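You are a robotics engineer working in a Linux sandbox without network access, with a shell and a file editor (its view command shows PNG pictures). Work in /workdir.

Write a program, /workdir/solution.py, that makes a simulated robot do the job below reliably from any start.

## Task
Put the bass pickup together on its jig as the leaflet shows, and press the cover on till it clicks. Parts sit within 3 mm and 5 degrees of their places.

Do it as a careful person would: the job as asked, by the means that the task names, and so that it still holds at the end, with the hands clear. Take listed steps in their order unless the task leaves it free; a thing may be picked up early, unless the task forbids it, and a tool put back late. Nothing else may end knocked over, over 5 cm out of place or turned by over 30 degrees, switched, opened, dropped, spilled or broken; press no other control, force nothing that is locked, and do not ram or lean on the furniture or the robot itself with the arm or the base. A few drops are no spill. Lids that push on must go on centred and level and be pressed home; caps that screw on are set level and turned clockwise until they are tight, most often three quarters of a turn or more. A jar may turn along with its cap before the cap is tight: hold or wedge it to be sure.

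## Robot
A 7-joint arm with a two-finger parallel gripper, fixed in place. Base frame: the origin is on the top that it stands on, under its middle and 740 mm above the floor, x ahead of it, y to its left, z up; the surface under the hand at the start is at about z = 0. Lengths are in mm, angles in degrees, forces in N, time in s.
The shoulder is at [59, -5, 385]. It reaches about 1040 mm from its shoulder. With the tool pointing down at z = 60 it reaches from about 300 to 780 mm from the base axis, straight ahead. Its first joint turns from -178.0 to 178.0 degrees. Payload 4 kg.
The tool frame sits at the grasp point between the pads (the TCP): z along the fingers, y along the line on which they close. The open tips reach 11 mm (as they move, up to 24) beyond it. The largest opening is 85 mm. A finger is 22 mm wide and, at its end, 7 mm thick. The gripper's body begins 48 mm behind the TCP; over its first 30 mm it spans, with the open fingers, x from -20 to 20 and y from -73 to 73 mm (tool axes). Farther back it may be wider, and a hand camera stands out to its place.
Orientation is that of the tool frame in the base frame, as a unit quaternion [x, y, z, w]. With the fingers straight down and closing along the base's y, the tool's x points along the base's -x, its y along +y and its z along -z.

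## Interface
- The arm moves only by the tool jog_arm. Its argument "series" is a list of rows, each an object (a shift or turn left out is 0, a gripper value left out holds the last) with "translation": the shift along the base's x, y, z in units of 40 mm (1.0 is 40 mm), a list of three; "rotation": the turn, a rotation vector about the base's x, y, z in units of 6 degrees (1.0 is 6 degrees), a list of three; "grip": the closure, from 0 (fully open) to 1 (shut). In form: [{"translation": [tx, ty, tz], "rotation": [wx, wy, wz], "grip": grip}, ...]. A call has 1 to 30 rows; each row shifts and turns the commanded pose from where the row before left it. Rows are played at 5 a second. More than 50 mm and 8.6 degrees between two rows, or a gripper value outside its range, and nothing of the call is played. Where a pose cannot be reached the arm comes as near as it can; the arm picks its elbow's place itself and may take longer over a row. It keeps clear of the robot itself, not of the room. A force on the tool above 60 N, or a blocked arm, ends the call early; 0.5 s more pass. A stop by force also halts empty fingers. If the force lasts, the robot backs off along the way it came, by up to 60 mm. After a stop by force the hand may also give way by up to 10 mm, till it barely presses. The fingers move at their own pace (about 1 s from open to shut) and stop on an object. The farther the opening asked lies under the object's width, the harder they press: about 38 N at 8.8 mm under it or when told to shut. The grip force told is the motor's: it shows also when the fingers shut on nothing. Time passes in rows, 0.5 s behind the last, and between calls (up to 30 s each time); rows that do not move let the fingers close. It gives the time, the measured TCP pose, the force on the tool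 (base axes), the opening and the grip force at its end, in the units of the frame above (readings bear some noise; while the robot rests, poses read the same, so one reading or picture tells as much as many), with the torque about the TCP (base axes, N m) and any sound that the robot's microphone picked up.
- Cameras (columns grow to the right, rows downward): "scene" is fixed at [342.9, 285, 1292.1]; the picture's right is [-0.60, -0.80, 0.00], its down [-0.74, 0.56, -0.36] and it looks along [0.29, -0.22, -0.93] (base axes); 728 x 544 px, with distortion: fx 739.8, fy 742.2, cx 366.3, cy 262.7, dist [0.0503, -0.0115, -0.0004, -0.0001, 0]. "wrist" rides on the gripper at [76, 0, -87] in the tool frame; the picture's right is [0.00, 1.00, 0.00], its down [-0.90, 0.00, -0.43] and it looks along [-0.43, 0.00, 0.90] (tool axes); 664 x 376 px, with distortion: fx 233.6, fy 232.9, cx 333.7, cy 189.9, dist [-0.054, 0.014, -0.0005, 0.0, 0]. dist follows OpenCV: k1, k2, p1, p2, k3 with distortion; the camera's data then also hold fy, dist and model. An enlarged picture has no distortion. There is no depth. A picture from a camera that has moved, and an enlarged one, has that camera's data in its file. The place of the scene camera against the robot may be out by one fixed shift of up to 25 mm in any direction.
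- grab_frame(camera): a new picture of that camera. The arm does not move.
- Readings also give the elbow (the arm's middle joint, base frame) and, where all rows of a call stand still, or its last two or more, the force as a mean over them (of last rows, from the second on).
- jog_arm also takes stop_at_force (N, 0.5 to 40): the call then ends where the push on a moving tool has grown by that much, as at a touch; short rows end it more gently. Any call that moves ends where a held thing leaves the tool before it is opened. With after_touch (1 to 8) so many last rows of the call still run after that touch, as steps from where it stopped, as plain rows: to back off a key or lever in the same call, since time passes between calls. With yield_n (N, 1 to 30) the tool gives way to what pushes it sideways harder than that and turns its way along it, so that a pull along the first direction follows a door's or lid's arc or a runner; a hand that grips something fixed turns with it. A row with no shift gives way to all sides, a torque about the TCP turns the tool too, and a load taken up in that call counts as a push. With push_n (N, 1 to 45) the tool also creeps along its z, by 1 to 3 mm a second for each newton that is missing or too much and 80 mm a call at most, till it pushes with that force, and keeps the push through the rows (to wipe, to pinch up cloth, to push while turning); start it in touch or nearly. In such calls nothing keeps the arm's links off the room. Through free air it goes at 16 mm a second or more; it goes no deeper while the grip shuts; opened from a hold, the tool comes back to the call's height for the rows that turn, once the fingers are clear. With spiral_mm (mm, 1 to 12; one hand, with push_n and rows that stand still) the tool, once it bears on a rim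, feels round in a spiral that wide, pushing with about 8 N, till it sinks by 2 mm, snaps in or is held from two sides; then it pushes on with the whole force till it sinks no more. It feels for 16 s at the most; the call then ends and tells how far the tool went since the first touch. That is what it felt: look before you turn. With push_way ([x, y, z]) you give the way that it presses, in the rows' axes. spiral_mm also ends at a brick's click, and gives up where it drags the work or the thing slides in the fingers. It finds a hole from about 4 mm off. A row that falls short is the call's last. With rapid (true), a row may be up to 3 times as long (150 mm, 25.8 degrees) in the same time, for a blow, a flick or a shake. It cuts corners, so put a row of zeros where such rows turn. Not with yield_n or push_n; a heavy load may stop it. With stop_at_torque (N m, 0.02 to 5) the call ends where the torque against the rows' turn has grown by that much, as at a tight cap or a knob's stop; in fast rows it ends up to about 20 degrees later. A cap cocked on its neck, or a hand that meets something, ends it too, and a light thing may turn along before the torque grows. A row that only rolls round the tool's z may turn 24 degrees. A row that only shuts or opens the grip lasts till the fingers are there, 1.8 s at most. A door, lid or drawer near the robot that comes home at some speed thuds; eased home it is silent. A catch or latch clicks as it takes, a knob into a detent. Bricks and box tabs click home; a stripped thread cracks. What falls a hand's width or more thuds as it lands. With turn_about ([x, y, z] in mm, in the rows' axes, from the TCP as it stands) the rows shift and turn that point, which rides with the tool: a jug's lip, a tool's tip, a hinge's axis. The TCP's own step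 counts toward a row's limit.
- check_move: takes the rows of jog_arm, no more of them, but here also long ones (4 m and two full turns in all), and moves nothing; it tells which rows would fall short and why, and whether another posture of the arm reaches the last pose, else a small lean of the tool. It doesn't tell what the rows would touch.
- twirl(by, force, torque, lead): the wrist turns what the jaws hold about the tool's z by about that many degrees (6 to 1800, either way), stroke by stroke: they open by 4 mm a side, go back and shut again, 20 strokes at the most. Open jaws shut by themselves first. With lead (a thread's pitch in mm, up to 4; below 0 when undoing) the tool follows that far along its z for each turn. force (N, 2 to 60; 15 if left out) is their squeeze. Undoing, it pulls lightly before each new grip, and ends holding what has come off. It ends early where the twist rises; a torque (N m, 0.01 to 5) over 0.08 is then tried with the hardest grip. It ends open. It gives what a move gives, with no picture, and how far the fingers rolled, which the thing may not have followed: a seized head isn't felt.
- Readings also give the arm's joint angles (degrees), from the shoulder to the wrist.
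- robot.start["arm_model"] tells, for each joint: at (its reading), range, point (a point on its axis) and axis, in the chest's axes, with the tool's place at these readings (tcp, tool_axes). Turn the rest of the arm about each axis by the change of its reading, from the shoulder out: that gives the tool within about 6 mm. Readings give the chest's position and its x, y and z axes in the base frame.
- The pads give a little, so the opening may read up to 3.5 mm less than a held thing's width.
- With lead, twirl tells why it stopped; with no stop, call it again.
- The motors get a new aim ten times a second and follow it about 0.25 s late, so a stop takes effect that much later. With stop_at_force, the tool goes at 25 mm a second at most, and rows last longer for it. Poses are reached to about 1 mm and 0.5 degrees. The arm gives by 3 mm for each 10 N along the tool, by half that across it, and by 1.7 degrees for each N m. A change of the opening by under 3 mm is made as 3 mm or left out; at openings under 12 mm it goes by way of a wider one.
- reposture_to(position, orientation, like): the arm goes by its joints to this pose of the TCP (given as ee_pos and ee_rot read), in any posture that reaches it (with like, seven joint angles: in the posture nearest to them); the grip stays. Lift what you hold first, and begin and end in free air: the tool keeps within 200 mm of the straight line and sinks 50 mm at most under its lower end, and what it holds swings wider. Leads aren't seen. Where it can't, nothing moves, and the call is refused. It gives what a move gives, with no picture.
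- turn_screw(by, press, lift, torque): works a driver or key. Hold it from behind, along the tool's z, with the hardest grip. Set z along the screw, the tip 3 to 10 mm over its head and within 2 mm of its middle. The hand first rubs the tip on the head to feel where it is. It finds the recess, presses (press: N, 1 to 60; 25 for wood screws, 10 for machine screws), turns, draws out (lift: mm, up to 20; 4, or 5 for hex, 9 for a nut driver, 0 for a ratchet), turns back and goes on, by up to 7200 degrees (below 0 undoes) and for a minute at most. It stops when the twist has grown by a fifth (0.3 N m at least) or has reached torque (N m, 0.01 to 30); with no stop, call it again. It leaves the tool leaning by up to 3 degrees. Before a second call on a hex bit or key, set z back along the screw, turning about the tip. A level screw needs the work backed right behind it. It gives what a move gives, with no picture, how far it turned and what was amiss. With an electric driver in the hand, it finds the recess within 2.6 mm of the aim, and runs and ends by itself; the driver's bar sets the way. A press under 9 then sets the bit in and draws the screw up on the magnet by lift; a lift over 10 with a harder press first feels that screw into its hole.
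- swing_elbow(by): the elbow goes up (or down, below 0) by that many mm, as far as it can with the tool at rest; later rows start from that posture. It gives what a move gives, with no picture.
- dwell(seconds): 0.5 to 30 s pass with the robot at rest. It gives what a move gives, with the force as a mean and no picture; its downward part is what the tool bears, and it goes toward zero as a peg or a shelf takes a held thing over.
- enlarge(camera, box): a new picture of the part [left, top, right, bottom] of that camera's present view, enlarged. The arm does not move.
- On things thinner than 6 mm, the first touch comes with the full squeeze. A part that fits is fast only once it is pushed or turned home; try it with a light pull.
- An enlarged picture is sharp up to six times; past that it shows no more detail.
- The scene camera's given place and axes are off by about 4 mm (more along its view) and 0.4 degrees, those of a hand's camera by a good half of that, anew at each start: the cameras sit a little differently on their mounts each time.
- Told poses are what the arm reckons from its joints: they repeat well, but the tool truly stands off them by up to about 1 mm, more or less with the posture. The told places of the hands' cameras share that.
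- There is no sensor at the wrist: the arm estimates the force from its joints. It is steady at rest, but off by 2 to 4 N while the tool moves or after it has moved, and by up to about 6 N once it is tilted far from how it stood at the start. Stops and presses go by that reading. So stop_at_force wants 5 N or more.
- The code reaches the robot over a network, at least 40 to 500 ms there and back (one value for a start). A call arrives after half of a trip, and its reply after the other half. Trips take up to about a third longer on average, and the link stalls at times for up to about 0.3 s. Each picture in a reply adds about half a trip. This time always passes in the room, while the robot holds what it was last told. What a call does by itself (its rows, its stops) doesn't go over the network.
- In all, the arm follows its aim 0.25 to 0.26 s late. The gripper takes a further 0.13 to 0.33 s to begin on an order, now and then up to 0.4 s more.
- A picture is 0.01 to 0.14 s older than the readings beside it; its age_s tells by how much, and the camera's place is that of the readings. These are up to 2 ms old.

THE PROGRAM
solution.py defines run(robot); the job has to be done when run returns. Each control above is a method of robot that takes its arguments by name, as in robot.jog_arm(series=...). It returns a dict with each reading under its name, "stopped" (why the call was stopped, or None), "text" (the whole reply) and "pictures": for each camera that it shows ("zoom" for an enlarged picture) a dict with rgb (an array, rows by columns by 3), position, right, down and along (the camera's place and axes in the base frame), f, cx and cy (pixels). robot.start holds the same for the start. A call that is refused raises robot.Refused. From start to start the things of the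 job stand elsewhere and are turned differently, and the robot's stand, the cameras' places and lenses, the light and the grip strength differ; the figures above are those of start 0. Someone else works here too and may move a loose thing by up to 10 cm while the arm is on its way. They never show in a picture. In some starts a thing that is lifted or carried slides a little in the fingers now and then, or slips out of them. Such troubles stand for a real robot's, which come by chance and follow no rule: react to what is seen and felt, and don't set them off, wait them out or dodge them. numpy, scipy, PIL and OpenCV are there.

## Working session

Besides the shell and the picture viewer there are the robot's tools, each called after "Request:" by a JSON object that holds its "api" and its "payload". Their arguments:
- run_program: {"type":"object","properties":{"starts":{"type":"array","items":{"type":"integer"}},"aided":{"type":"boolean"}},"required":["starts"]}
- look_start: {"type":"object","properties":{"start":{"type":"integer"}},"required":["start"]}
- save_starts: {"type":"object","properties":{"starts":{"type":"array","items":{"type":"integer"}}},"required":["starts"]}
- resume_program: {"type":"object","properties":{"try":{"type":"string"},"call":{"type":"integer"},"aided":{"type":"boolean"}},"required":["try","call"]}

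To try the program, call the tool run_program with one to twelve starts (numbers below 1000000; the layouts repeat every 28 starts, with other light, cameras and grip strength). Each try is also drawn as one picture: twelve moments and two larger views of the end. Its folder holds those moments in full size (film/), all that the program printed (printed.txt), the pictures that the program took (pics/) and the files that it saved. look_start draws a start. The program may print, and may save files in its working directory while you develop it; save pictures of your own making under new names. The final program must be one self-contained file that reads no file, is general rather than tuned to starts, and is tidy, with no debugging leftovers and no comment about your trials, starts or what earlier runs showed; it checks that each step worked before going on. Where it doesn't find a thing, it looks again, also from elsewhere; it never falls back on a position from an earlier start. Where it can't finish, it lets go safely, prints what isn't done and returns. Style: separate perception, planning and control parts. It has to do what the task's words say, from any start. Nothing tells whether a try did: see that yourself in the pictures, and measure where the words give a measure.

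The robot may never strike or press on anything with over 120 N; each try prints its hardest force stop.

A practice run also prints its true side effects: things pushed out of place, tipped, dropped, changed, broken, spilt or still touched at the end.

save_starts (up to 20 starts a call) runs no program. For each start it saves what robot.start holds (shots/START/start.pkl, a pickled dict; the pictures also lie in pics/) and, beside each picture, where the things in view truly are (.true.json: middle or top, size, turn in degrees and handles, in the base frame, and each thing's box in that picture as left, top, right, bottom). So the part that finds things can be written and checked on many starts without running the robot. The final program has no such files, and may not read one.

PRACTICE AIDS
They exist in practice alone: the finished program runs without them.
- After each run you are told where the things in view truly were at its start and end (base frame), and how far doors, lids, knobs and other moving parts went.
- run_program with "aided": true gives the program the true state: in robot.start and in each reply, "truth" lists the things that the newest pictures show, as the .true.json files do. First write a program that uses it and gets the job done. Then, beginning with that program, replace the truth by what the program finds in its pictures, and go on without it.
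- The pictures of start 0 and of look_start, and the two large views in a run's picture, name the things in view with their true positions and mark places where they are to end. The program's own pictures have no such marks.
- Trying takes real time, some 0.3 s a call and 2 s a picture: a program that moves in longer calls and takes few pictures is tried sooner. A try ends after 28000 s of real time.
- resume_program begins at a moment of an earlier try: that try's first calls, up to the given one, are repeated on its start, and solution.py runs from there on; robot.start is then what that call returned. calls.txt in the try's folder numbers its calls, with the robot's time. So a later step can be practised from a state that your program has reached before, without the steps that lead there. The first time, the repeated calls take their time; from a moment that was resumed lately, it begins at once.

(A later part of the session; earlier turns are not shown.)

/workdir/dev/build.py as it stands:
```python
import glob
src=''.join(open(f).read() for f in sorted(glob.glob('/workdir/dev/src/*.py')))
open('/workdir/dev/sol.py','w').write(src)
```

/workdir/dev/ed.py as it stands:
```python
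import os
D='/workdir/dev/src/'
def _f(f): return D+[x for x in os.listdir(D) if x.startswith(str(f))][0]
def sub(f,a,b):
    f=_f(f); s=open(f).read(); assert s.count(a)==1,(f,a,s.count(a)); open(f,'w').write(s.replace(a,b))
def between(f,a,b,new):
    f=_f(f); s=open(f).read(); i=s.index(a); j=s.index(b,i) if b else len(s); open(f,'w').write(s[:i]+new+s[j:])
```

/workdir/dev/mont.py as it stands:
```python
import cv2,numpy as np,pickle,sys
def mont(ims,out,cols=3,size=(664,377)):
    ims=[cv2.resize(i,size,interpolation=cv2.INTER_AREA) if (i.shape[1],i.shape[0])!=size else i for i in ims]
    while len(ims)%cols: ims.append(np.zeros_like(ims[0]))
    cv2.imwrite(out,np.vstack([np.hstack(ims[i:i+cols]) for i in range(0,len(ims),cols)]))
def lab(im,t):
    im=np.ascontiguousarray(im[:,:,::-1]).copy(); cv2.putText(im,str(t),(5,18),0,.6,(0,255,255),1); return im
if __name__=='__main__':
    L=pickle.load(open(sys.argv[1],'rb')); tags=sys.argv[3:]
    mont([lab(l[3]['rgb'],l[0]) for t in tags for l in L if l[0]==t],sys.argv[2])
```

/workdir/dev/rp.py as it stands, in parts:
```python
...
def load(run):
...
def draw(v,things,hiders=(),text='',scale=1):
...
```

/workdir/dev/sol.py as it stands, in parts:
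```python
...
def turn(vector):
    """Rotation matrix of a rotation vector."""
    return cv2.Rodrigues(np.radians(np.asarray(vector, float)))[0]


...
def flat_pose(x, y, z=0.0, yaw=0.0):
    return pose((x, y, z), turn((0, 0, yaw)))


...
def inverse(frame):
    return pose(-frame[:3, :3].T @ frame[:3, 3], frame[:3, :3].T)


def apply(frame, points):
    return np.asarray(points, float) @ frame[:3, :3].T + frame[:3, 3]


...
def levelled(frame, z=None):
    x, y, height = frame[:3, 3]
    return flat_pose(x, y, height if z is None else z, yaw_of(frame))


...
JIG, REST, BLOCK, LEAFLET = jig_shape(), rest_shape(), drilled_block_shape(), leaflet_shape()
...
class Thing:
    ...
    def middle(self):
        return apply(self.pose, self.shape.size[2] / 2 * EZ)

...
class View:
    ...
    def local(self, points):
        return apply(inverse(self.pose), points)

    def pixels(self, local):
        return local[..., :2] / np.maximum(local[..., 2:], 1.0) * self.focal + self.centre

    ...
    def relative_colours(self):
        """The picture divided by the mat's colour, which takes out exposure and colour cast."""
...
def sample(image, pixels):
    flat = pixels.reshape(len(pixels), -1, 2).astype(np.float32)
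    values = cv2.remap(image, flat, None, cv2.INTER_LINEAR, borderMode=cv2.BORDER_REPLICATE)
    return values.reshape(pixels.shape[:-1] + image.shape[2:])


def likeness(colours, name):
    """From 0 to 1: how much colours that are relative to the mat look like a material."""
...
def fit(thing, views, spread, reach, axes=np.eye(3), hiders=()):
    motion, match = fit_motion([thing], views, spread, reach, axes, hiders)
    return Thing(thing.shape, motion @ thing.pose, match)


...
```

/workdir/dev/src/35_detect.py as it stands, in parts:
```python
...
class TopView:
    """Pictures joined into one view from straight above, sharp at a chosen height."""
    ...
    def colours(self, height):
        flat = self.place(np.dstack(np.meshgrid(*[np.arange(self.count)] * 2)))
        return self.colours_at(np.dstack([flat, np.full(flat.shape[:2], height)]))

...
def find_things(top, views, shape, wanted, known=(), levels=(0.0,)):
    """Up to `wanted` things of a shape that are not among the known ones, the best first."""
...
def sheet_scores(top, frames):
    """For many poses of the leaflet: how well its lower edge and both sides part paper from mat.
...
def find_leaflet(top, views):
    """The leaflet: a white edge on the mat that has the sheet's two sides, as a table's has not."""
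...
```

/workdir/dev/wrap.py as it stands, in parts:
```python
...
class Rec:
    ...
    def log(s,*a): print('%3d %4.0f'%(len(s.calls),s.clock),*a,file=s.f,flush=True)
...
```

Request:
{"api": "run_program", "payload": {"starts": [32,38,39,36,31,35], "aided": true}}

```text
start 32: the program ran to its end; ended at 679 s after 417 calls; force stops 0; side effects: none; picture: runs/036_start32/film.png
truly, at the start (base frame, mm): pickup base plate middle [411.0, 466.0, 9.0], turned -49.0 degrees; ferrite bar middle [584.0, 615.0, 18.0], turned -134.0 degrees; ferrite bar middle [555.0, 643.0, 18.0], turned -134.0 degrees; pole piece middle [505.0, 531.0, 13.0], turned -147.0 degrees; pole piece middle [323.0, 118.0, 13.0], turned 125.0 degrees; pole piece middle [227.0, 290.0, 13.0], turned -138.0 degrees; pole piece middle [319.0, 179.0, 13.0], turned 142.0 degrees; wound coil middle [354.0, 255.0, 7.0], turned 10.0 degrees; pickup cover middle [460.0, 197.0, 12.0], turned 9.0 degrees; drilled block middle [311.0, 346.0, 7.0], turned -135.0 degrees
truly, at the end (base frame, mm): pickup base plate middle [555.0, 357.0, 29.0], turned -135.0 degrees; pole piece middle [562.0, 364.0, 35.0], turned -146.0 degrees; pole piece middle [575.0, 377.0, 35.0], turned 148.0 degrees; pole piece middle [535.0, 337.0, 35.0], turned -146.0 degrees; pole piece middle [548.0, 351.0, 35.0], turned 155.0 degrees; wound coil middle [555.0, 357.0, 37.0], turned 45.0 degrees; pickup cover middle [555.0, 357.0, 34.0], turned 45.0 degrees; leaflet middle [668.0, 135.0, 133.0], turned -140.0 degrees; drilled block middle [311.0, 346.0, 7.0], turned -135.0 degrees; parts rest middle [594.0, 605.0, 8.0], turned -134.0 degrees

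start 38: the program ran to its end; ended at 47 s after 21 calls; force stops 0; side effects: none; picture: runs/036_start38/film.png
truly, at the start (base frame, mm): pickup base plate middle [433.0, 513.0, 9.0], turned 70.0 degrees; ferrite bar middle [625.0, 577.0, 18.0], turned -133.0 degrees; ferrite bar middle [596.0, 604.0, 18.0], turned -133.0 degrees; pole piece middle [371.0, 418.0, 13.0], turned 17.0 degrees; pole piece middle [478.0, 214.0, 13.0], turned 139.0 degrees; pole piece middle [352.0, 253.0, 13.0], turned -153.0 degrees; pole piece middle [380.0, 321.0, 13.0], turned 116.0 degrees; wound coil middle [460.0, 394.0, 7.0], turned 7.0 degrees; pickup cover middle [380.0, 144.0, 12.0], turned 130.0 degrees; drilled block middle [311.0, 346.0, 7.0], turned -135.0 degrees
truly, at the end (base frame, mm): pickup base plate middle [433.0, 513.0, 9.0], turned 70.0 degrees; ferrite bar middle [625.0, 577.0, 18.0], turned -133.0 degrees; ferrite bar middle [596.0, 604.0, 18.0], turned -133.0 degrees; pole piece middle [371.0, 418.0, 13.0], turned 17.0 degrees; pole piece middle [478.0, 214.0, 13.0], turned 139.0 degrees; pole piece middle [352.0, 253.0, 13.0], turned -153.0 degrees; pole piece middle [380.0, 321.0, 13.0], turned 116.0 degrees; wound coil middle [460.0, 394.0, 7.0], turned 7.0 degrees; pickup cover middle [380.0, 144.0, 12.0], turned 130.0 degrees; drilled block middle [311.0, 346.0, 7.0], turned -135.0 degrees
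Stopped: the leaflet was not found, so the arm can't keep clear of it. Not done: base plate on the jig, ferrite bar 1, ferrite bar 2, coil on its posts, pole piece 1, pole piece 2, pole piece 3, pole piece 4, cover pressed on.

start 39: the program ran to its end; ended at 598 s after 357 calls; force stops 0; side effects: none; picture: runs/036_start39/film.png
truly, at the start (base frame, mm): pickup base plate middle [747.0, -8.0, 9.0], turned -126.0 degrees; ferrite bar middle [832.0, -47.0, 18.0], turned 145.0 degrees; ferrite bar middle [856.0, -14.0, 18.0], turned 145.0 degrees; pole piece middle [431.0, -246.0, 13.0], turned 84.0 degrees; pole piece middle [643.0, 23.0, 13.0], turned -142.0 degrees; pole piece middle [635.0, -38.0, 13.0], turned 95.0 degrees; pole piece middle [403.0, -63.0, 13.0], turned 177.0 degrees; wound coil middle [310.0, 2.0, 7.0], turned -49.0 degrees; pickup cover middle [436.0, -159.0, 12.0], turned -27.0 degrees; leaflet middle [678.0, -377.0, 133.0], turned 174.0 degrees; drilled block middle [465.0, 25.0, 7.0], turned 180.0 degrees
truly, at the end (base frame, mm): pickup base plate middle [645.0, -140.0, 29.0], turned 180.0 degrees; pole piece middle [674.0, -140.0, 35.0], turned 101.0 degrees; pole piece middle [617.0, -140.0, 35.0], turned -147.0 degrees; pole piece middle [636.0, -140.0, 35.0], turned 101.0 degrees; pole piece middle [655.0, -140.0, 35.0], turned -169.0 degrees; wound coil middle [645.0, -140.0, 37.0], turned 0.0 degrees; pickup cover middle [645.0, -140.0, 34.0], turned -1.0 degrees; leaflet middle [678.0, -377.0, 133.0], turned 174.0 degrees; parts rest middle [824.0, -59.0, 8.0], turned 145.0 degrees; drilled block middle [465.0, 25.0, 7.0], turned 180.0 degrees

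start 36: the program ran to its end; ended at 676 s after 437 calls; force stops 0; side effects: none; picture: runs/036_start36/film.png
truly, at the start (base frame, mm): pickup base plate middle [587.0, 41.0, 9.0], turned -135.0 degrees; ferrite bar middle [825.0, -82.0, 18.0], turned -168.0 degrees; ferrite bar middle [817.0, -43.0, 18.0], turned -168.0 degrees; pole piece middle [379.0, 1.0, 13.0], turned 58.0 degrees; pole piece middle [315.0, -80.0, 13.0], turned 74.0 degrees; pole piece middle [673.0, -20.0, 13.0], turned 90.0 degrees; pole piece middle [694.0, 32.0, 13.0], turned 58.0 degrees; wound coil middle [531.0, -59.0, 7.0], turned 4.0 degrees; pickup cover middle [446.0, -179.0, 12.0], turned -42.0 degrees; drilled block middle [465.0, 25.0, 7.0], turned 180.0 degrees
truly, at the end (base frame, mm): pickup base plate middle [645.0, -140.0, 29.0], turned 180.0 degrees; pole piece middle [617.0, -141.0, 35.0], turned 55.0 degrees; pole piece middle [654.0, -141.0, 35.0], turned 78.0 degrees; pole piece middle [636.0, -140.0, 35.0], turned 89.0 degrees; pole piece middle [674.0, -141.0, 35.0], turned 56.0 degrees; wound coil middle [645.0, -141.0, 37.0], turned 0.0 degrees; pickup cover middle [645.0, -140.0, 34.0], turned 0.0 degrees; parts rest middle [828.0, -97.0, 8.0], turned -168.0 degrees; leaflet middle [536.0, -368.0, 133.0], turned -177.0 degrees; drilled block middle [465.0, 25.0, 7.0], turned 180.0 degrees
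ferrite bar 1: the fingers did not close well on the ferrite bar

start 31: the program ran to its end; ended at 751 s after 412 calls; force stops 0; side effects: none; picture: runs/036_start31/film.png
truly, at the start (base frame, mm): pickup base plate middle [606.0, 88.0, 13.0], turned -33.0 degrees; ferrite bar middle [723.0, 44.0, 18.0], turned 163.0 degrees; ferrite bar middle [735.0, 82.0, 18.0], turned 163.0 degrees; pole piece middle [563.0, -28.0, 13.0], turned -55.0 degrees; pole piece middle [327.0, 51.0, 13.0], turned -37.0 degrees; pole piece middle [449.0, 4.0, 13.0], turned -109.0 degrees; pole piece middle [592.0, -156.0, 13.0], turned 165.0 degrees; wound coil middle [559.0, 70.0, 7.0], turned -28.0 degrees; pickup cover middle [388.0, -156.0, 12.0], turned 52.0 degrees; drilled block middle [415.0, 75.0, 7.0], turned 180.0 degrees; parts rest middle [719.0, 29.0, 8.0], turned 163.0 degrees; leaflet middle [559.0, -335.0, 133.0], turned -177.0 degrees
truly, at the end (base frame, mm): pickup base plate middle [595.0, -90.0, 29.0], turned 0.0 degrees; pole piece middle [624.0, -90.0, 35.0], turned 15.0 degrees; pole piece middle [586.0, -90.0, 35.0], turned -60.0 degrees; pole piece middle [567.0, -90.0, 35.0], turned -101.0 degrees; pole piece middle [605.0, -90.0, 35.0], turned -132.0 degrees; wound coil middle [595.0, -90.0, 37.0], turned 0.0 degrees; pickup cover middle [595.0, -90.0, 34.0], turned 0.0 degrees; parts rest middle [719.0, 29.0, 8.0], turned 163.0 degrees; leaflet middle [559.0, -335.0, 133.0], turned -177.0 degrees; drilled block middle [415.0, 75.0, 7.0], turned 180.0 degrees
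base plate on the jig: the part slipped out of the fingers

start 35: the program ran to its end; ended at 973 s after 604 calls; force stops 0; side effects: none; picture: runs/036_start35/film.png
truly, at the start (base frame, mm): pickup base plate middle [490.0, -440.0, 9.0], turned 63.0 degrees; ferrite bar middle [556.0, -567.0, 18.0], turned 139.0 degrees; ferrite bar middle [582.0, -536.0, 18.0], turned 139.0 degrees; pole piece middle [411.0, -545.0, 13.0], turned -130.0 degrees; pole piece middle [251.0, -176.0, 13.0], turned -57.0 degrees; pole piece middle [135.0, -394.0, 13.0], turned -175.0 degrees; pole piece middle [166.0, -452.0, 13.0], turned -29.0 degrees; wound coil middle [393.0, -386.0, 7.0], turned -161.0 degrees; pickup cover middle [96.0, -229.0, 12.0], turned 159.0 degrees; leaflet middle [128.0, -615.0, 133.0], turned 132.0 degrees; black pickup middle [-120.0, -198.0, 13.0], turned 137.0 degrees; stop tailpiece middle [-226.0, -290.0, 8.0], turned 131.0 degrees; drilled block middle [311.0, -276.0, 7.0], turned 135.0 degrees; cream pickup middle [-173.0, -138.0, 13.0], turned 130.0 degrees; bridge middle [-276.0, -233.0, 7.0], turned 138.0 degrees
truly, at the end (base frame, mm): pickup base plate middle [322.0, -520.0, 29.0], turned 135.0 degrees; pole piece middle [302.0, -500.0, 35.0], turned 168.0 degrees; pole piece middle [342.0, -541.0, 35.0], turned -55.0 degrees; pole piece middle [328.0, -527.0, 35.0], turned -146.0 degrees; pole piece middle [315.0, -513.0, 35.0], turned -55.0 degrees; wound coil middle [322.0, -520.0, 37.0], turned 135.0 degrees; pickup cover middle [322.0, -520.0, 34.0], turned 135.0 degrees; leaflet middle [128.0, -615.0, 133.0], turned 132.0 degrees; parts rest middle [546.0, -578.0, 8.0], turned 139.0 degrees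; drilled block middle [311.0, -276.0, 7.0], turned 135.0 degrees
ferrite bar 1: the part slipped out of the fingers
pole piece 4: the part slipped out of the fingers
```

```bash
cd /workdir; for s in 32 39 36 31 35; do echo == $s; grep -E "PRINT|search|GONE|check False|park|REFUSED| survey|EVENT" runs/036_start$s/log.txt | grep -v "heard: snap" | cut -c1-175; grep check runs/036_start$s/log.txt | tail -1; done; python3 - <<'EOF'
import sys; sys.path.insert(0,'/workdir/dev')
from rp import *
V,T,calls=load('036_start38'); ids=[i for i in V if V[i].kind=='grab_frame'][2:]; vs=[V[i] for i in ids]
top=TopView(vs[:2],(555,428),450,cell=3.0); c=top.colours(0.)
mont([np.clip(vs[1].rgb,0,255).astype(np.uint8),(np.dstack([likeness(c,'paper'),likeness(c,'mat'),0*c[...,0]])*255).astype(np.uint8)],'/workdir/v/a.png',cols=2)
for v in vs[:2]:
    rc=v.relative_colours(); p=apply(flat_pose(755,236,0,-144),(0,-85,30)); r,g,b=np.log(sample(rc,v.pixels(v.local(p[None]+np.outer(np.arange(-150,150,30),turn((0,0,-144))[:,0]))))).T; print(np.median(r-g),np.median(b-g),np.median(g))
EOF
```

```text
== 32
  3    3 REFUSED reposture_to it found no way there; nothing moved
 46  125 survey mat 202 jig(556,358,-1 t0 m0.97) leaf(608,210,1 t62 m0.96) part(593,608,0 t0 m0.75) dril(312,348,0 t0 m0.84) base(411,467,0 t0 m0.96) coil(355,257,0 t0 m0.72) 
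413  671 check True pla[20, 37] bar[22, 30] bar[22, 30] pie[22, 48] pie[22, 48] pie[22, 48] pie[22, 48] coi[30, 44] cov[22, 47]
== 39
 27   72 survey mat 248 jig(645,-138,0 t0 m0.96) leaf(689,-280,1 t62 m0.94) part(824,-57,0 t0 m0.89) dril(465,26,0 t0 m0.77) base(747,-6,0 t0 m0.89) coil(310,3,0 t0 m0.85) cov
353  590 check True pla[20, 37] bar[22, 30] bar[22, 30] pie[22, 48] pie[22, 48] pie[22, 48] pie[22, 48] coi[30, 44] cov[22, 47]
== 36
 27   84 survey mat 192 jig(645,-139,0 t0 m0.97) leaf(532,-271,1 t62 m0.96) part(828,-96,0 t0 m1.00) dril(465,25,0 t0 m0.76) base(587,41,0 t0 m0.95) coil(530,-58,0 t0 m0.73) c
126  219 check False pla[20, 37] bar[22, 30]
159  271 PRINT ferrite bar 1: the fingers did not close well on the ferrite bar
433  669 check True pla[20, 37] bar[22, 30] bar[22, 30] pie[22, 48] pie[22, 48] pie[22, 48] pie[22, 48] coi[30, 44] cov[22, 47]
== 31
 27   92 survey mat 177 jig(596,-89,0 t0 m0.97) leaf(554,-240,1 t62 m0.93) part(720,30,0 t0 m0.84) dril(416,75,0 t0 m0.93) base(607,88,4 t5 m0.95) coil(560,70,0 t0 m0.70) cove
 50  136 EVENT jog_arm stopped in row 12: the held thing left the tool; t | [609.7, 11.9, 66.1] 
 50  136 PRINT base plate on the jig: the part slipped out of the fingers
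 64  157 search [609.  12.  42.] -> base plate [609.1  27.6  12.6] y158 t4.0 m0.93 | e[ 0.3  0.5 -5.4] y0 t4 [8.0, 34.0]
408  743 check True pla[20, 37] bar[22, 30] bar[22, 30] pie[22, 48] pie[22, 48] pie[22, 48] pie[22, 48] coi[30, 44] cov[22, 47]
== 35
 30   91 survey mat 206 jig(322,-519,0 t0 m0.93) leaf(199,-551,1 t62 m0.95) part(546,-578,0 t0 m0.59) dril(311,-275,0 t0 m0.80) base(490,-440,0 t0 m0.97) coil(394,-385,0 t0 m0
112  215 check False pla[20, 37] bar[22, 32]
128  238 EVENT jog_arm stopped in row 2: the held thing left the tool; th | [332.1, -515.6, 62.5] 
128  238 PRINT ferrite bar 1: the part slipped out of the fingers
139  254 check False pla[20, 37] bar[22, 36]
148  265 search [ 332. -516.   38.] -> ferrite bar [ 331.8 -518.9   26. ] y131 t26.5 m0.97 | e[ 0.1 -0.6  0.6] y0 t27 [22.0, 36.0]
391  640 EVENT jog_arm stopped in row 2: the held thing left the tool; th | [410.7, -545.9, 50.5] 
391  640 PRINT pole piece 4: the part slipped out of the fingers
406  660 search [ 405. -547.   24.] -> fallen pole piece [ 418.5 -556.8    0. ] y-76 t0.0 m1.01 | e[ 0.5 -0.8  0. ] y86 t90 [-1.0, 10.0]
430  700 park [612. -49.  24. -44.  -0.  -0.]
445  719 search [ 461. -447.    4.] -> fallen pole piece [ 460.8 -446.     0. ] y82 t0.0 m0.82 | e[-0.2 -0.   0. ] y85 t90 [-2.0, 10.0]
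474  765 park [560. -48.  24.  -0.  -0.   0.]
489  783 search [ 434. -417.    4.] -> fallen pole piece [ 435.1 -418.6    0. ] y-49 t0.0 m0.70 | e[ 0.1 -0.6  0. ] y89 t90 [-2.0, 10.0]
511  826 park [540. -46.  27. -93.   0.  63.]
529  853 search [ 420. -402.   15.] -> pole piece [ 419.6 -401.9   -0. ] y0 t0.0 m0.78 | e[-0.4  0.1 -0. ] y12 t0 [0.0, 26.0]
600  966 check True pla[20, 37] bar[22, 30] bar[22, 30] pie[22, 48] pie[22, 48] pie[22, 48] pie[22, 48] coi[30, 44] cov[22, 47]
0.24115399 0.1541206 0.94907904
0.23274091 0.14764646 0.90344274
```

View /workdir/v/a.png

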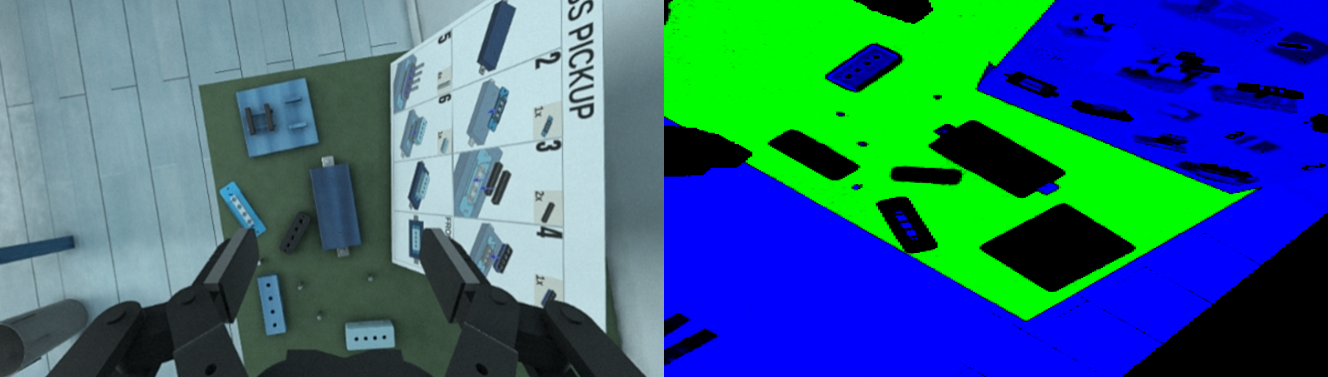

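```bash
cd /workdir; cat > /tmp/e.py <<'EOF'
import sys; sys.path.insert(0,'/workdir/dev')
from ed import sub, between
sub(35,'''    """For many poses of the leaflet: how well its lower edge and both sides part paper from mat.

    What no picture shows counts a little, so that one of the three edges may be out of sight.
    """
''','''    """For many poses of the leaflet: how well its lower edge and its sides part paper from mat.

    One of the sides may be out of sight, or stand against the floor.
    """
''')
sub(35,'''    parted = likeness(colours[:, :, 0], "paper") * likeness(colours[:, :, 1], "mat")
    return np.where(colours.any(4).all(2), parted, 0.3).mean(2).prod(1) ** (1 / 3)
''','''    parted = (likeness(colours[:, :, 0], "paper") * likeness(colours[:, :, 1], "mat")).mean(2)
    return parted[:, 0] * parted[:, 1:].max(1) * (0.8 + 0.2 * parted[:, 1:].min(1))
''')
sub(35,'''    scores = sheet_scores(top, frames)
    leaflet = fit(Thing(LEAFLET, frames[scores.argmax()]), views, (15, 15, 1, 0.3, 0.3, 4), 12.0)
    return [leaflet] if sheet_scores(top, [leaflet.pose])[0] > 0.6 else []
''','''    for index in np.argsort(-sheet_scores(top, frames))[:8]:
        leaflet = fit(Thing(LEAFLET, frames[index]), views, (15, 15, 1, 0.3, 0.3, 4), 12.0)
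        if leaflet.match > 0.7 and sheet_scores(top, [leaflet.pose])[0] > 0.4:
            return [leaflet]
    return []
''')
sub(35,"that has the sheet's two sides, as a table's has not","that ends in the sheet's side, as a table's edge does not")
EOF
python3 /tmp/e.py; python3 dev/build.py; cat > dev/t13.py <<'EOF'
import sys; sys.path.insert(0,'/workdir/dev')
from rp import *
for d in sorted(glob.glob('/workdir/runs/03[46]*/rec.pkl')):
    run=d.split('/')[-2]; V,T,calls=load(run); ids=[i for i in V if V[i].kind=='grab_frame'][1:4]
    if len(ids)<3: continue
    v=V[ids[0]]; J=find_things(TopView([v],v.eye,560,cell=3.0),[v],JIG,1); vs=[V[i] for i in ids[1:]]
    top=TopView(vs,J[0].middle,450,cell=3.0); L=find_leaflet(top,vs); k=[t for t in T if t['name']=='leaflet'][0]
    print(run,'jig m%.2f'%J[0].match,[('m%.2f s%.2f'%(t.match,sheet_scores(top,[t.pose])[0]),apply(inverse(levelled(t.pose,0)),k['centre']).round()) for t in L])
EOF
python3 dev/t13.py; sed -n '/===== ferrite bar 1/,/===== ferrite bar 2/p' runs/036_start36/log.txt | cut -c1-170;  sed -n '/===== ferrite bar 1/,/===== ferrite bar 2/p' runs/036_start35/log.txt | cut -c1-170
```

```text
034_start31 jig m0.95 [('m0.95 s0.79', array([  2.,  95., 133.]))]
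034_start35 jig m0.99 [('m0.97 s0.83', array([  0.,  96., 133.]))]
034_start36 jig m0.95 [('m0.97 s0.92', array([  0.,  96., 133.]))]
034_start37 jig m0.89 [('m0.96 s0.73', array([  2.,  95., 133.]))]
034_start38 jig m0.98 [('m0.97 s0.59', array([  1.,  95., 133.]))]
034_start39 jig m0.99 [('m0.96 s0.66', array([  1.,  97., 133.]))]
034_start40 jig m0.96 [('m0.96 s0.56', array([  0.,  94., 133.]))]
036_start31 jig m0.96 [('m0.93 s0.91', array([  1.,  95., 133.]))]
036_start32 jig m0.92 [('m0.96 s0.86', array([  3.,  96., 133.]))]
036_start35 jig m0.99 [('m0.94 s0.93', array([  0.,  96., 133.]))]
036_start36 jig m0.94 [('m0.96 s0.80', array([  0.,  96., 133.]))]
036_start38 jig m0.98 [('m0.94 s0.77', array([  1.,  96., 133.]))]
036_start39 jig m1.00 [('m0.94 s0.85', array([  1.,  97., 133.]))]
 67  145 ===== ferrite bar 1
 68  145 choose ferrite bar grip 0 end 0 cost 2.2 open 22 polar [768.  -6.  42.  18.  -0.  10.]
 72  153 look_again ferrite bar [824.4 -82.4  13.3] y12 t0.0 m0.98 | e[-0.6 -0.4 -0.7] y-0 t0 [14.0, 22.0] mv 1.1
 78  161 feel 0.2 off [-0.   0.3] F [1.1, -0.8, 1.1]
 80  163 shut gap 10.1 force 36.8
 84  169 look_at_hold m0.77 d[-0.2  0.   0. ] r[-0.  0.  0.] | exy [-1.1  0.5] foot 36.0 vs [37.0, 45.0] t1
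 88  174 lower 1.7 at [-0.96 -1.6   2.7 ] r[ 0.  -0.2 -0.1]
 89  175 wipe want [0.  3.8 0. ] went [0.4 0.3 0. ] F [-1.9, -1.4, 7.9]
 90  176 lower 1.5 at [-0.21 -0.92  2.51] r[-0.4 -0.3 -0.2]
 94  180 look_at_hold m0.80 d[-0.1  0.  -0. ] r[-0.  0.  0.] | exy [-0.8  0.2] foot 35.8 vs [36.0, 45.0] t2
 98  184 lower 1.6 at [ 0.05 -1.73  2.59] r[ 0.  -0.2 -0.1]
 99  186 wipe want [-0.   3.8  0. ] went [ 0.9  0.8 -0.1] F [-1.6, -2.4, 8.4]
100  187 lower 1.4 at [ 1.31 -0.86  2.4 ] r[-0.5 -0.3 -0.1]
104  190 look_at_hold m0.66 d[ 0.  0. -0.] r[-0.  0.  0.] | exy [-1.5  0.2] foot 36.8 vs [37.0, 46.0] t2
111  198 lower 1.6 at [-1.83 -1.38  2.6 ] r[ 0.2 -0.3 -0.2]
112  200 wipe want [-0.   3.8  0. ] went [ 1.   1.  -0.4] F [-1.0, -3.3, 9.3]
113  201 lower 1.1 at [-0.53 -0.32  2.1 ] r[-0.2 -0.3 -0.1]
115  204 wipe want [4.2 0.  0. ] went [ 1.2  0.  -0.3] F [-9.0, -2.7, 15.7]
126  219 inspect m0.88 [ 2.17 -0.34  1.6 ] r[0.3 2.3 0.1]
126  219 check False pla[20, 37] bar[22, 30]
127  219 choose ferrite bar grip 0 end 0 cost 2.7 open 22 polar [603. -15.  51.  15.   0.  -2.]
133  228 look_again ferrite bar on its edge [ 647.8 -151.7   22.9] y-0 t0.0 m0.69 | e[ 1.8 -0.7  1.9] y-0 t0 [22.0, 30.0] mv 1.1
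134  228 choose ferrite bar on its edge grip 0 end None cost 1.2 open 70 polar [609. -15.  46. -75.   0. -15.]
141  243 look_again ferrite bar [ 645.1 -151.4   21.7] y-0 t0.0 m0.95 | e[-0.9 -0.4 -0.3] y-0 t0 [22.0, 30.0] mv 3.0
142  243 choose ferrite bar grip 1 end None cost 4.4 open 22 polar [604. -15.  51.  14.  -0.   0.]
149  258 look_again ferrite bar [ 645.6 -151.5   22.1] y-1 t0.0 m0.75 | e[-0.4 -0.5  0.1] y-1 t0 [22.0, 30.0] mv 0.7
155  267 feel -0.2 off [0.2 0.1] F [1.2, -1.0, 0.0]
157  269 shut gap 0.0 force 26.4
159  271 PRINT ferrite bar 1: the fingers did not close well on the ferrite bar
170  286 inspect m0.95 [ 0.58  0.38 -0.03] r[ 0.  -0.  -0.1]
170  286 check True pla[20, 37] bar[22, 30]
170  286 ===== ferrite bar 2
 71  157 ===== ferrite bar 1
 72  157 choose ferrite bar grip 0 end 0 cost 1.8 open 22 polar [743. -46.  42.   6.   0.   5.]
 78  169 look_again ferrite bar [ 581.6 -536.4   14.6] y139 t0.0 m0.99 | e[-0.4 -0.4  0.6] y0 t0 [14.0, 22.0] mv 0.9
 87  180 feel -1.0 off [-0.1  0.2] F [-1.4, -0.5, 0.3]
 89  183 shut gap 10.1 force 33.0
 93  189 look_at_hold m0.95 d[-0.2  0.   0. ] r[-0.  0.  0.] | exy [0.1 0.3] foot 36.3 vs [36.0, 44.0] t0
 97  194 lower 2.2 at [-0.35 -1.29  4.31] r[0.1 0.9 0.3]
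 98  196 wipe want [-2.7 -2.7 -0. ] went [-1.2 -1.7 -2.1] F [2.2, 1.2, 8.1]
 99  197 lower 0.0 at [-0.83  0.71  2.1 ] r[0.  0.8 0.3]
101  200 wipe want [ 3. -3.  0.] went [ 2.2 -2.3 -1. ] F [-1.2, 2.6, 9.9]
112  215 inspect m0.83 [-3.69  0.54  1.11] r[-0.2  0.   0.3]
112  215 check False pla[20, 37] bar[22, 32]
113  215 choose ferrite bar grip 1 end None cost 3.9 open 22 polar [582. -62.  52.  17.   0.   0.]
119  226 look_again ferrite bar [ 332.2 -514.9   23.2] y135 t0.0 m0.81 | e[-0.8  0.1  0.2] y0 t2 [22.0, 32.0] mv 0.2
125  235 feel -0.2 off [-0.1 -0.1] F [1.0, -1.1, 0.9]
127  237 shut gap 10.1 force 32.8
128  238 EVENT jog_arm stopped in row 2: the held thing left the tool; th | [332.1, -515.6, 62.5] 
128  238 PRINT ferrite bar 1: the part slipped out of the fingers
139  254 inspect m0.50 [-0.41 -0.62 -0.05] r[ 0. -0.  0.]
139  254 check False pla[20, 37] bar[22, 36]
148  265 search [ 332. -516.   38.] -> ferrite bar [ 331.8 -518.9   26. ] y131 t26.5 m0.97 | e[ 0.1 -0.6  0.6] y0 t27 [22.0, 36.0]
149  265 choose ferrite bar grip 0 end 0 cost 4.3 open 22 polar [574. -61.  51.  11. -26.  -2.]
155  282 look_again ferrite bar [ 332.  -518.7   25.9] y131 t25.9 m0.98 | e[ 0.2 -0.4  0.5] y0 t27 [22.0, 36.0] mv 0.3
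161  291 feel -0.3 off [-0.1  0.4] F [0.1, -1.1, -0.4]
163  293 shut gap 10.1 force 32.9
167  297 look_at_hold m0.92 d[-0.4  0.  -0. ] r[ 0. -0.  0.] | exy [-0.2  0.7] foot 36.6 vs [37.0, 46.0] t1
174  306 lower 1.7 at [ 1.44 -0.92  2.14] r[ 0.  -0.2 -0. ]
175  308 wipe want [-2.7 -2.7 -0. ] went [-0.7 -1.1 -2. ] F [1.4, 1.7, 1.2]
176  309 lower -0.3 at [1.08 0.24 0.16] r[-0.2 -0.   0.1]
178  312 wipe want [ 3. -3.  0.] went [ 0.9 -1.1  0.2] F [-0.2, 4.2, 3.6]
189  327 inspect m0.86 [-0.45  0.43 -0.1 ] r[ 0.  0. -0.]
189  327 check True pla[20, 37] bar[22, 30]
189  327 ===== ferrite bar 2
```

```bash
cd /workdir; cat > dev/barstat.py <<'EOF'
import re,glob,sys,numpy as np
for f in sorted(glob.glob('/workdir/runs/*/log.txt')):
    run=f.split('/')[-2]
    if int(run[:3])<int(sys.argv[1]): continue
    step=None; o=''
    for l in open(f):
        if '=====' in l:
            if o: print(run[:3],run[9:],o)
            step=l.split('===== ')[1]; o=''
            continue
        if not step: continue
        n=lambda s:[float(v) for v in re.findall(r'-?\d+\.?\d*',s)]
        if 'plate' in step and ' lower ' in l: pl=n(l.split('lower')[1])[0]
        if 'bar' not in step: continue
        if ' feel ' in l: o+='pl%.1f f%.1f '%(pl,n(l.split('feel')[1])[0])
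        if ' look_again ' in l and '| e[' in l: o+='ez%.1f '%n(l.split('| e')[1])[2]
        if ' lower ' in l: v=n(l.split('lower')[1]); o+='L%.1f(%.1f %.1f %.1f) '%tuple(v[:4])
        if ' wipe ' in l: v=n(l.split('want')[1]); w=np.array(v[:2]); o+='W%.1f,%.1f '%(np.array(v[3:5])@w/np.linalg.norm(w),v[5])
        if ' inspect ' in l: v=n(l.split('inspect')[1]); o+='I%.2f(%.1f %.1f %.1f) '%tuple(v[:4])
        if ' check ' in l: o+=l.split('check ')[1][:1]+' '
EOF
python3 dev/barstat.py 25; python3 - <<'EOF'
import sys; sys.path.insert(0,'/workdir/dev')
from rp import *
V,T,calls=load('036_start36'); F=pickle.load(open('/workdir/runs/036_start36/fits.pkl','rb'))
ids=[i for i in V if 118<=i<=126]; fs=[f for f in F if f[0]==126]; print(ids,[(f[1][0][0],f[1][-1][1][:3,3].round(1),round(f[2],2)) for f in fs])
ims=[]
for f in fs[-2:]:
    for i in ids:
        v=V[i]; t=Thing(BAR,f[1][0][1]); im=draw(v,[t],scale=2); c=(v.pixels(v.local(t.middle[None]))[0]*2).astype(int); x0,y0=np.clip(c-(150,220),0,(1028,312)); ims.append(im[y0:y0+440,x0:x0+300])
mont(ims,'/workdir/v/a.png',cols=6)
EOF
```

```text
025 13 ez0.4 pl1.4 f0.0 L3.1(1.5 -0.9 4.0) W2.0,-1.1 L1.8(2.0 0.9 2.7) L3.0(1.7 -1.6 4.0) W2.1,-1.1 L1.8(1.4 0.4 2.7) L3.0(0.7 -1.5 3.9) W1.9,-1.3 L1.6(0.7 0.3 2.5) L1.6(1.6 -0.9 2.5) W1.5,-0.1 L0.9(1.3 0.1 1.8) W2.0,-0.2 I0.75(-0.5 0.3 -0.2) T 
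025 13 ez-0.1 pl1.4 f-0.2 L2.1(1.9 0.8 3.3) W2.3,-2.1 L0.0(0.6 -1.5 1.2) W0.6,0.0 I0.89(-0.3 0.2 0.7) T 
025 2 ez0.3 pl-0.4 f0.1 L2.0(-1.4 -1.4 3.5) W0.7,-0.2 L-0.4(-0.5 0.8 1.1) W1.5,-0.4 I0.79(0.5 -0.1 -0.0) T 
025 2 ez0.1 pl-0.4 f-0.4 L1.4(-1.2 0.9 3.3) W1.5,-2.0 L-0.7(0.1 -0.9 1.2) W1.0,0.2 I0.93(0.7 -0.5 -0.1) T 
025 5 ez-0.1 pl0.2 f-0.5 L1.2(1.4 -0.9 2.7) W1.3,-1.6 L-0.4(0.9 0.4 1.1) W2.2,0.3 I0.76(-0.5 0.6 -0.1) T 
025 5 ez-0.1 ez0.1 pl0.2 f-0.6 L0.5(1.3 1.3 2.2) W1.9,-0.7 L-0.2(0.3 -0.6 1.5) W1.1,0.0 I0.79(-0.6 0.4 0.0) T 
032 0 ez0.4 pl-0.1 f-0.1 L2.2(-1.1 -1.0 3.1) W0.2,-0.3 L-0.2(0.2 0.4 0.7) W0.9,-0.1 I0.83(0.6 -0.2 0.0) T 
032 0 ez-0.4 ez-0.3 pl-0.1 f-0.0 L1.3(-0.7 0.7 2.4) W1.8,-1.6 L-0.4(-0.2 -1.1 0.7) W1.1,-0.5 I0.97(0.7 -0.0 0.1) T 
032 1 ez0.5 pl-0.6 f0.3 L2.3(-0.6 -1.6 3.3) W2.2,-1.7 L0.6(-0.3 0.5 1.6) W2.1,0.1 I0.81(0.6 -0.3 0.1) T 
032 1 ez1.1 pl-0.6 f-0.2 L1.7(-1.8 1.1 3.0) W2.5,-0.9 L0.6(-1.2 -1.4 1.9) W2.5,-0.5 I0.73(0.6 -0.1 0.1) T 
032 6 ez0.2 pl0.6 f-0.0 L1.8(-1.2 -1.3 2.9) W2.0,-1.4 L0.4(-0.8 0.5 1.5) W1.2,-0.1 I0.78(0.4 -0.7 -0.0) T 
032 6 ez-0.0 pl0.6 f-0.7 L2.4(-0.6 1.3 2.9) W2.4,-2.3 L-0.0(-0.4 -1.1 0.5) W0.8,-0.1 I0.96(0.5 -0.5 -0.1) T 
036 31 ez-0.0 pl0.8 f-0.6 L1.3(-1.1 -0.9 2.7) W1.9,-1.7 L-0.4(-0.3 0.8 1.0) W2.4,-0.1 I0.80(0.6 -0.3 0.1) T 
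036 31 ez-0.4 pl0.8 f-0.4 L1.1(-1.2 1.4 2.4) W2.4,-1.1 L-0.1(-0.9 -1.0 1.2) W2.0,0.2 I0.93(0.3 -0.5 -0.1) T 
036 32 ez-0.4 pl-0.0 f0.1 L2.1(-1.1 -1.1 2.9) W1.6,-1.3 L0.8(-0.9 0.3 1.6) W1.6,0.0 I0.80(0.5 0.1 -0.1) T 
036 32 ez-0.0 pl-0.0 f0.1 L2.2(-0.3 0.7 3.0) W2.1,-1.2 L0.9(0.1 -1.4 1.7) W0.4,-0.1 I0.86(0.5 -0.5 -0.0) T 
036 35 ez0.6 pl0.3 f-1.0 L2.2(-0.3 -1.3 4.3) W2.1,-2.1 L0.0(-0.8 0.7 2.1) W3.2,-1.0 I0.83(-3.7 0.5 1.1) F ez0.2 pl0.3 f-0.2 I0.50(-0.4 -0.6 -0.1) F ez0.5 pl0.3 f-0.3 L1.7(1.4 -0.9 2.1) W1.3,-2.0 L-0.3(1.1 0.2 0.2) W1.4,0.2 I0.86(-0.5 0.4 -0.1) T 
036 35 ez0.4 pl0.3 f-0.3 L1.8(1.1 1.7 3.0) W0.6,-0.1 L1.0(0.6 0.8 2.2) W1.0,-0.2 I0.96(-0.5 -0.5 0.0) T 
036 36 ez-0.7 pl0.1 f0.2 L1.7(-1.0 -1.6 2.7) W0.3,0.0 L1.5(-0.2 -0.9 2.5) L1.6(0.1 -1.7 2.6) W0.8,-0.1 L1.4(1.3 -0.9 2.4) L1.6(-1.8 -1.4 2.6) W1.0,-0.4 L1.1(-0.5 -0.3 2.1) W1.2,-0.3 I0.88(2.2 -0.3 1.6) F ez1.9 ez-0.3 ez0.1 pl0.1 f-0.2 I0.95(0.6 0.4 -0.0) T 
036 36 ez-0.6 pl0.1 f0.5 L2.6(-1.4 1.3 2.9) W3.0,-1.5 L-0.2(-0.6 -1.3 0.1) W0.9,-0.2 I0.91(0.6 -0.4 -0.1) T 
036 39 ez0.1 pl-0.2 f-0.8 L1.3(-1.2 -1.2 2.9) W0.4,-0.1 L0.8(-0.4 -0.5 2.4) W1.2,-0.2 I0.85(0.4 0.3 -0.0) T 
036 39 ez-0.1 pl-0.2 f-0.5 L0.9(-1.4 0.6 2.6) W2.0,-0.3 L0.4(-0.2 -1.4 2.1) W1.0,-0.4 I0.79(0.7 -0.3 0.0) T 
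[122, 124, 126] [('jig', array([ 644.5, -139.8,   19.5]), 0.8), ('jig', array([ 644.6, -139.8,   19.6]), 0.8), ('base plate', array([ 644.6, -139.7,   19.6]), 0.97), ('ferrite bar', array([ 646.7, -151.9,   23.2]), 0.88), ('ferrite bar', array([ 645.2, -151.7,   21.5]), 0.79)]
```

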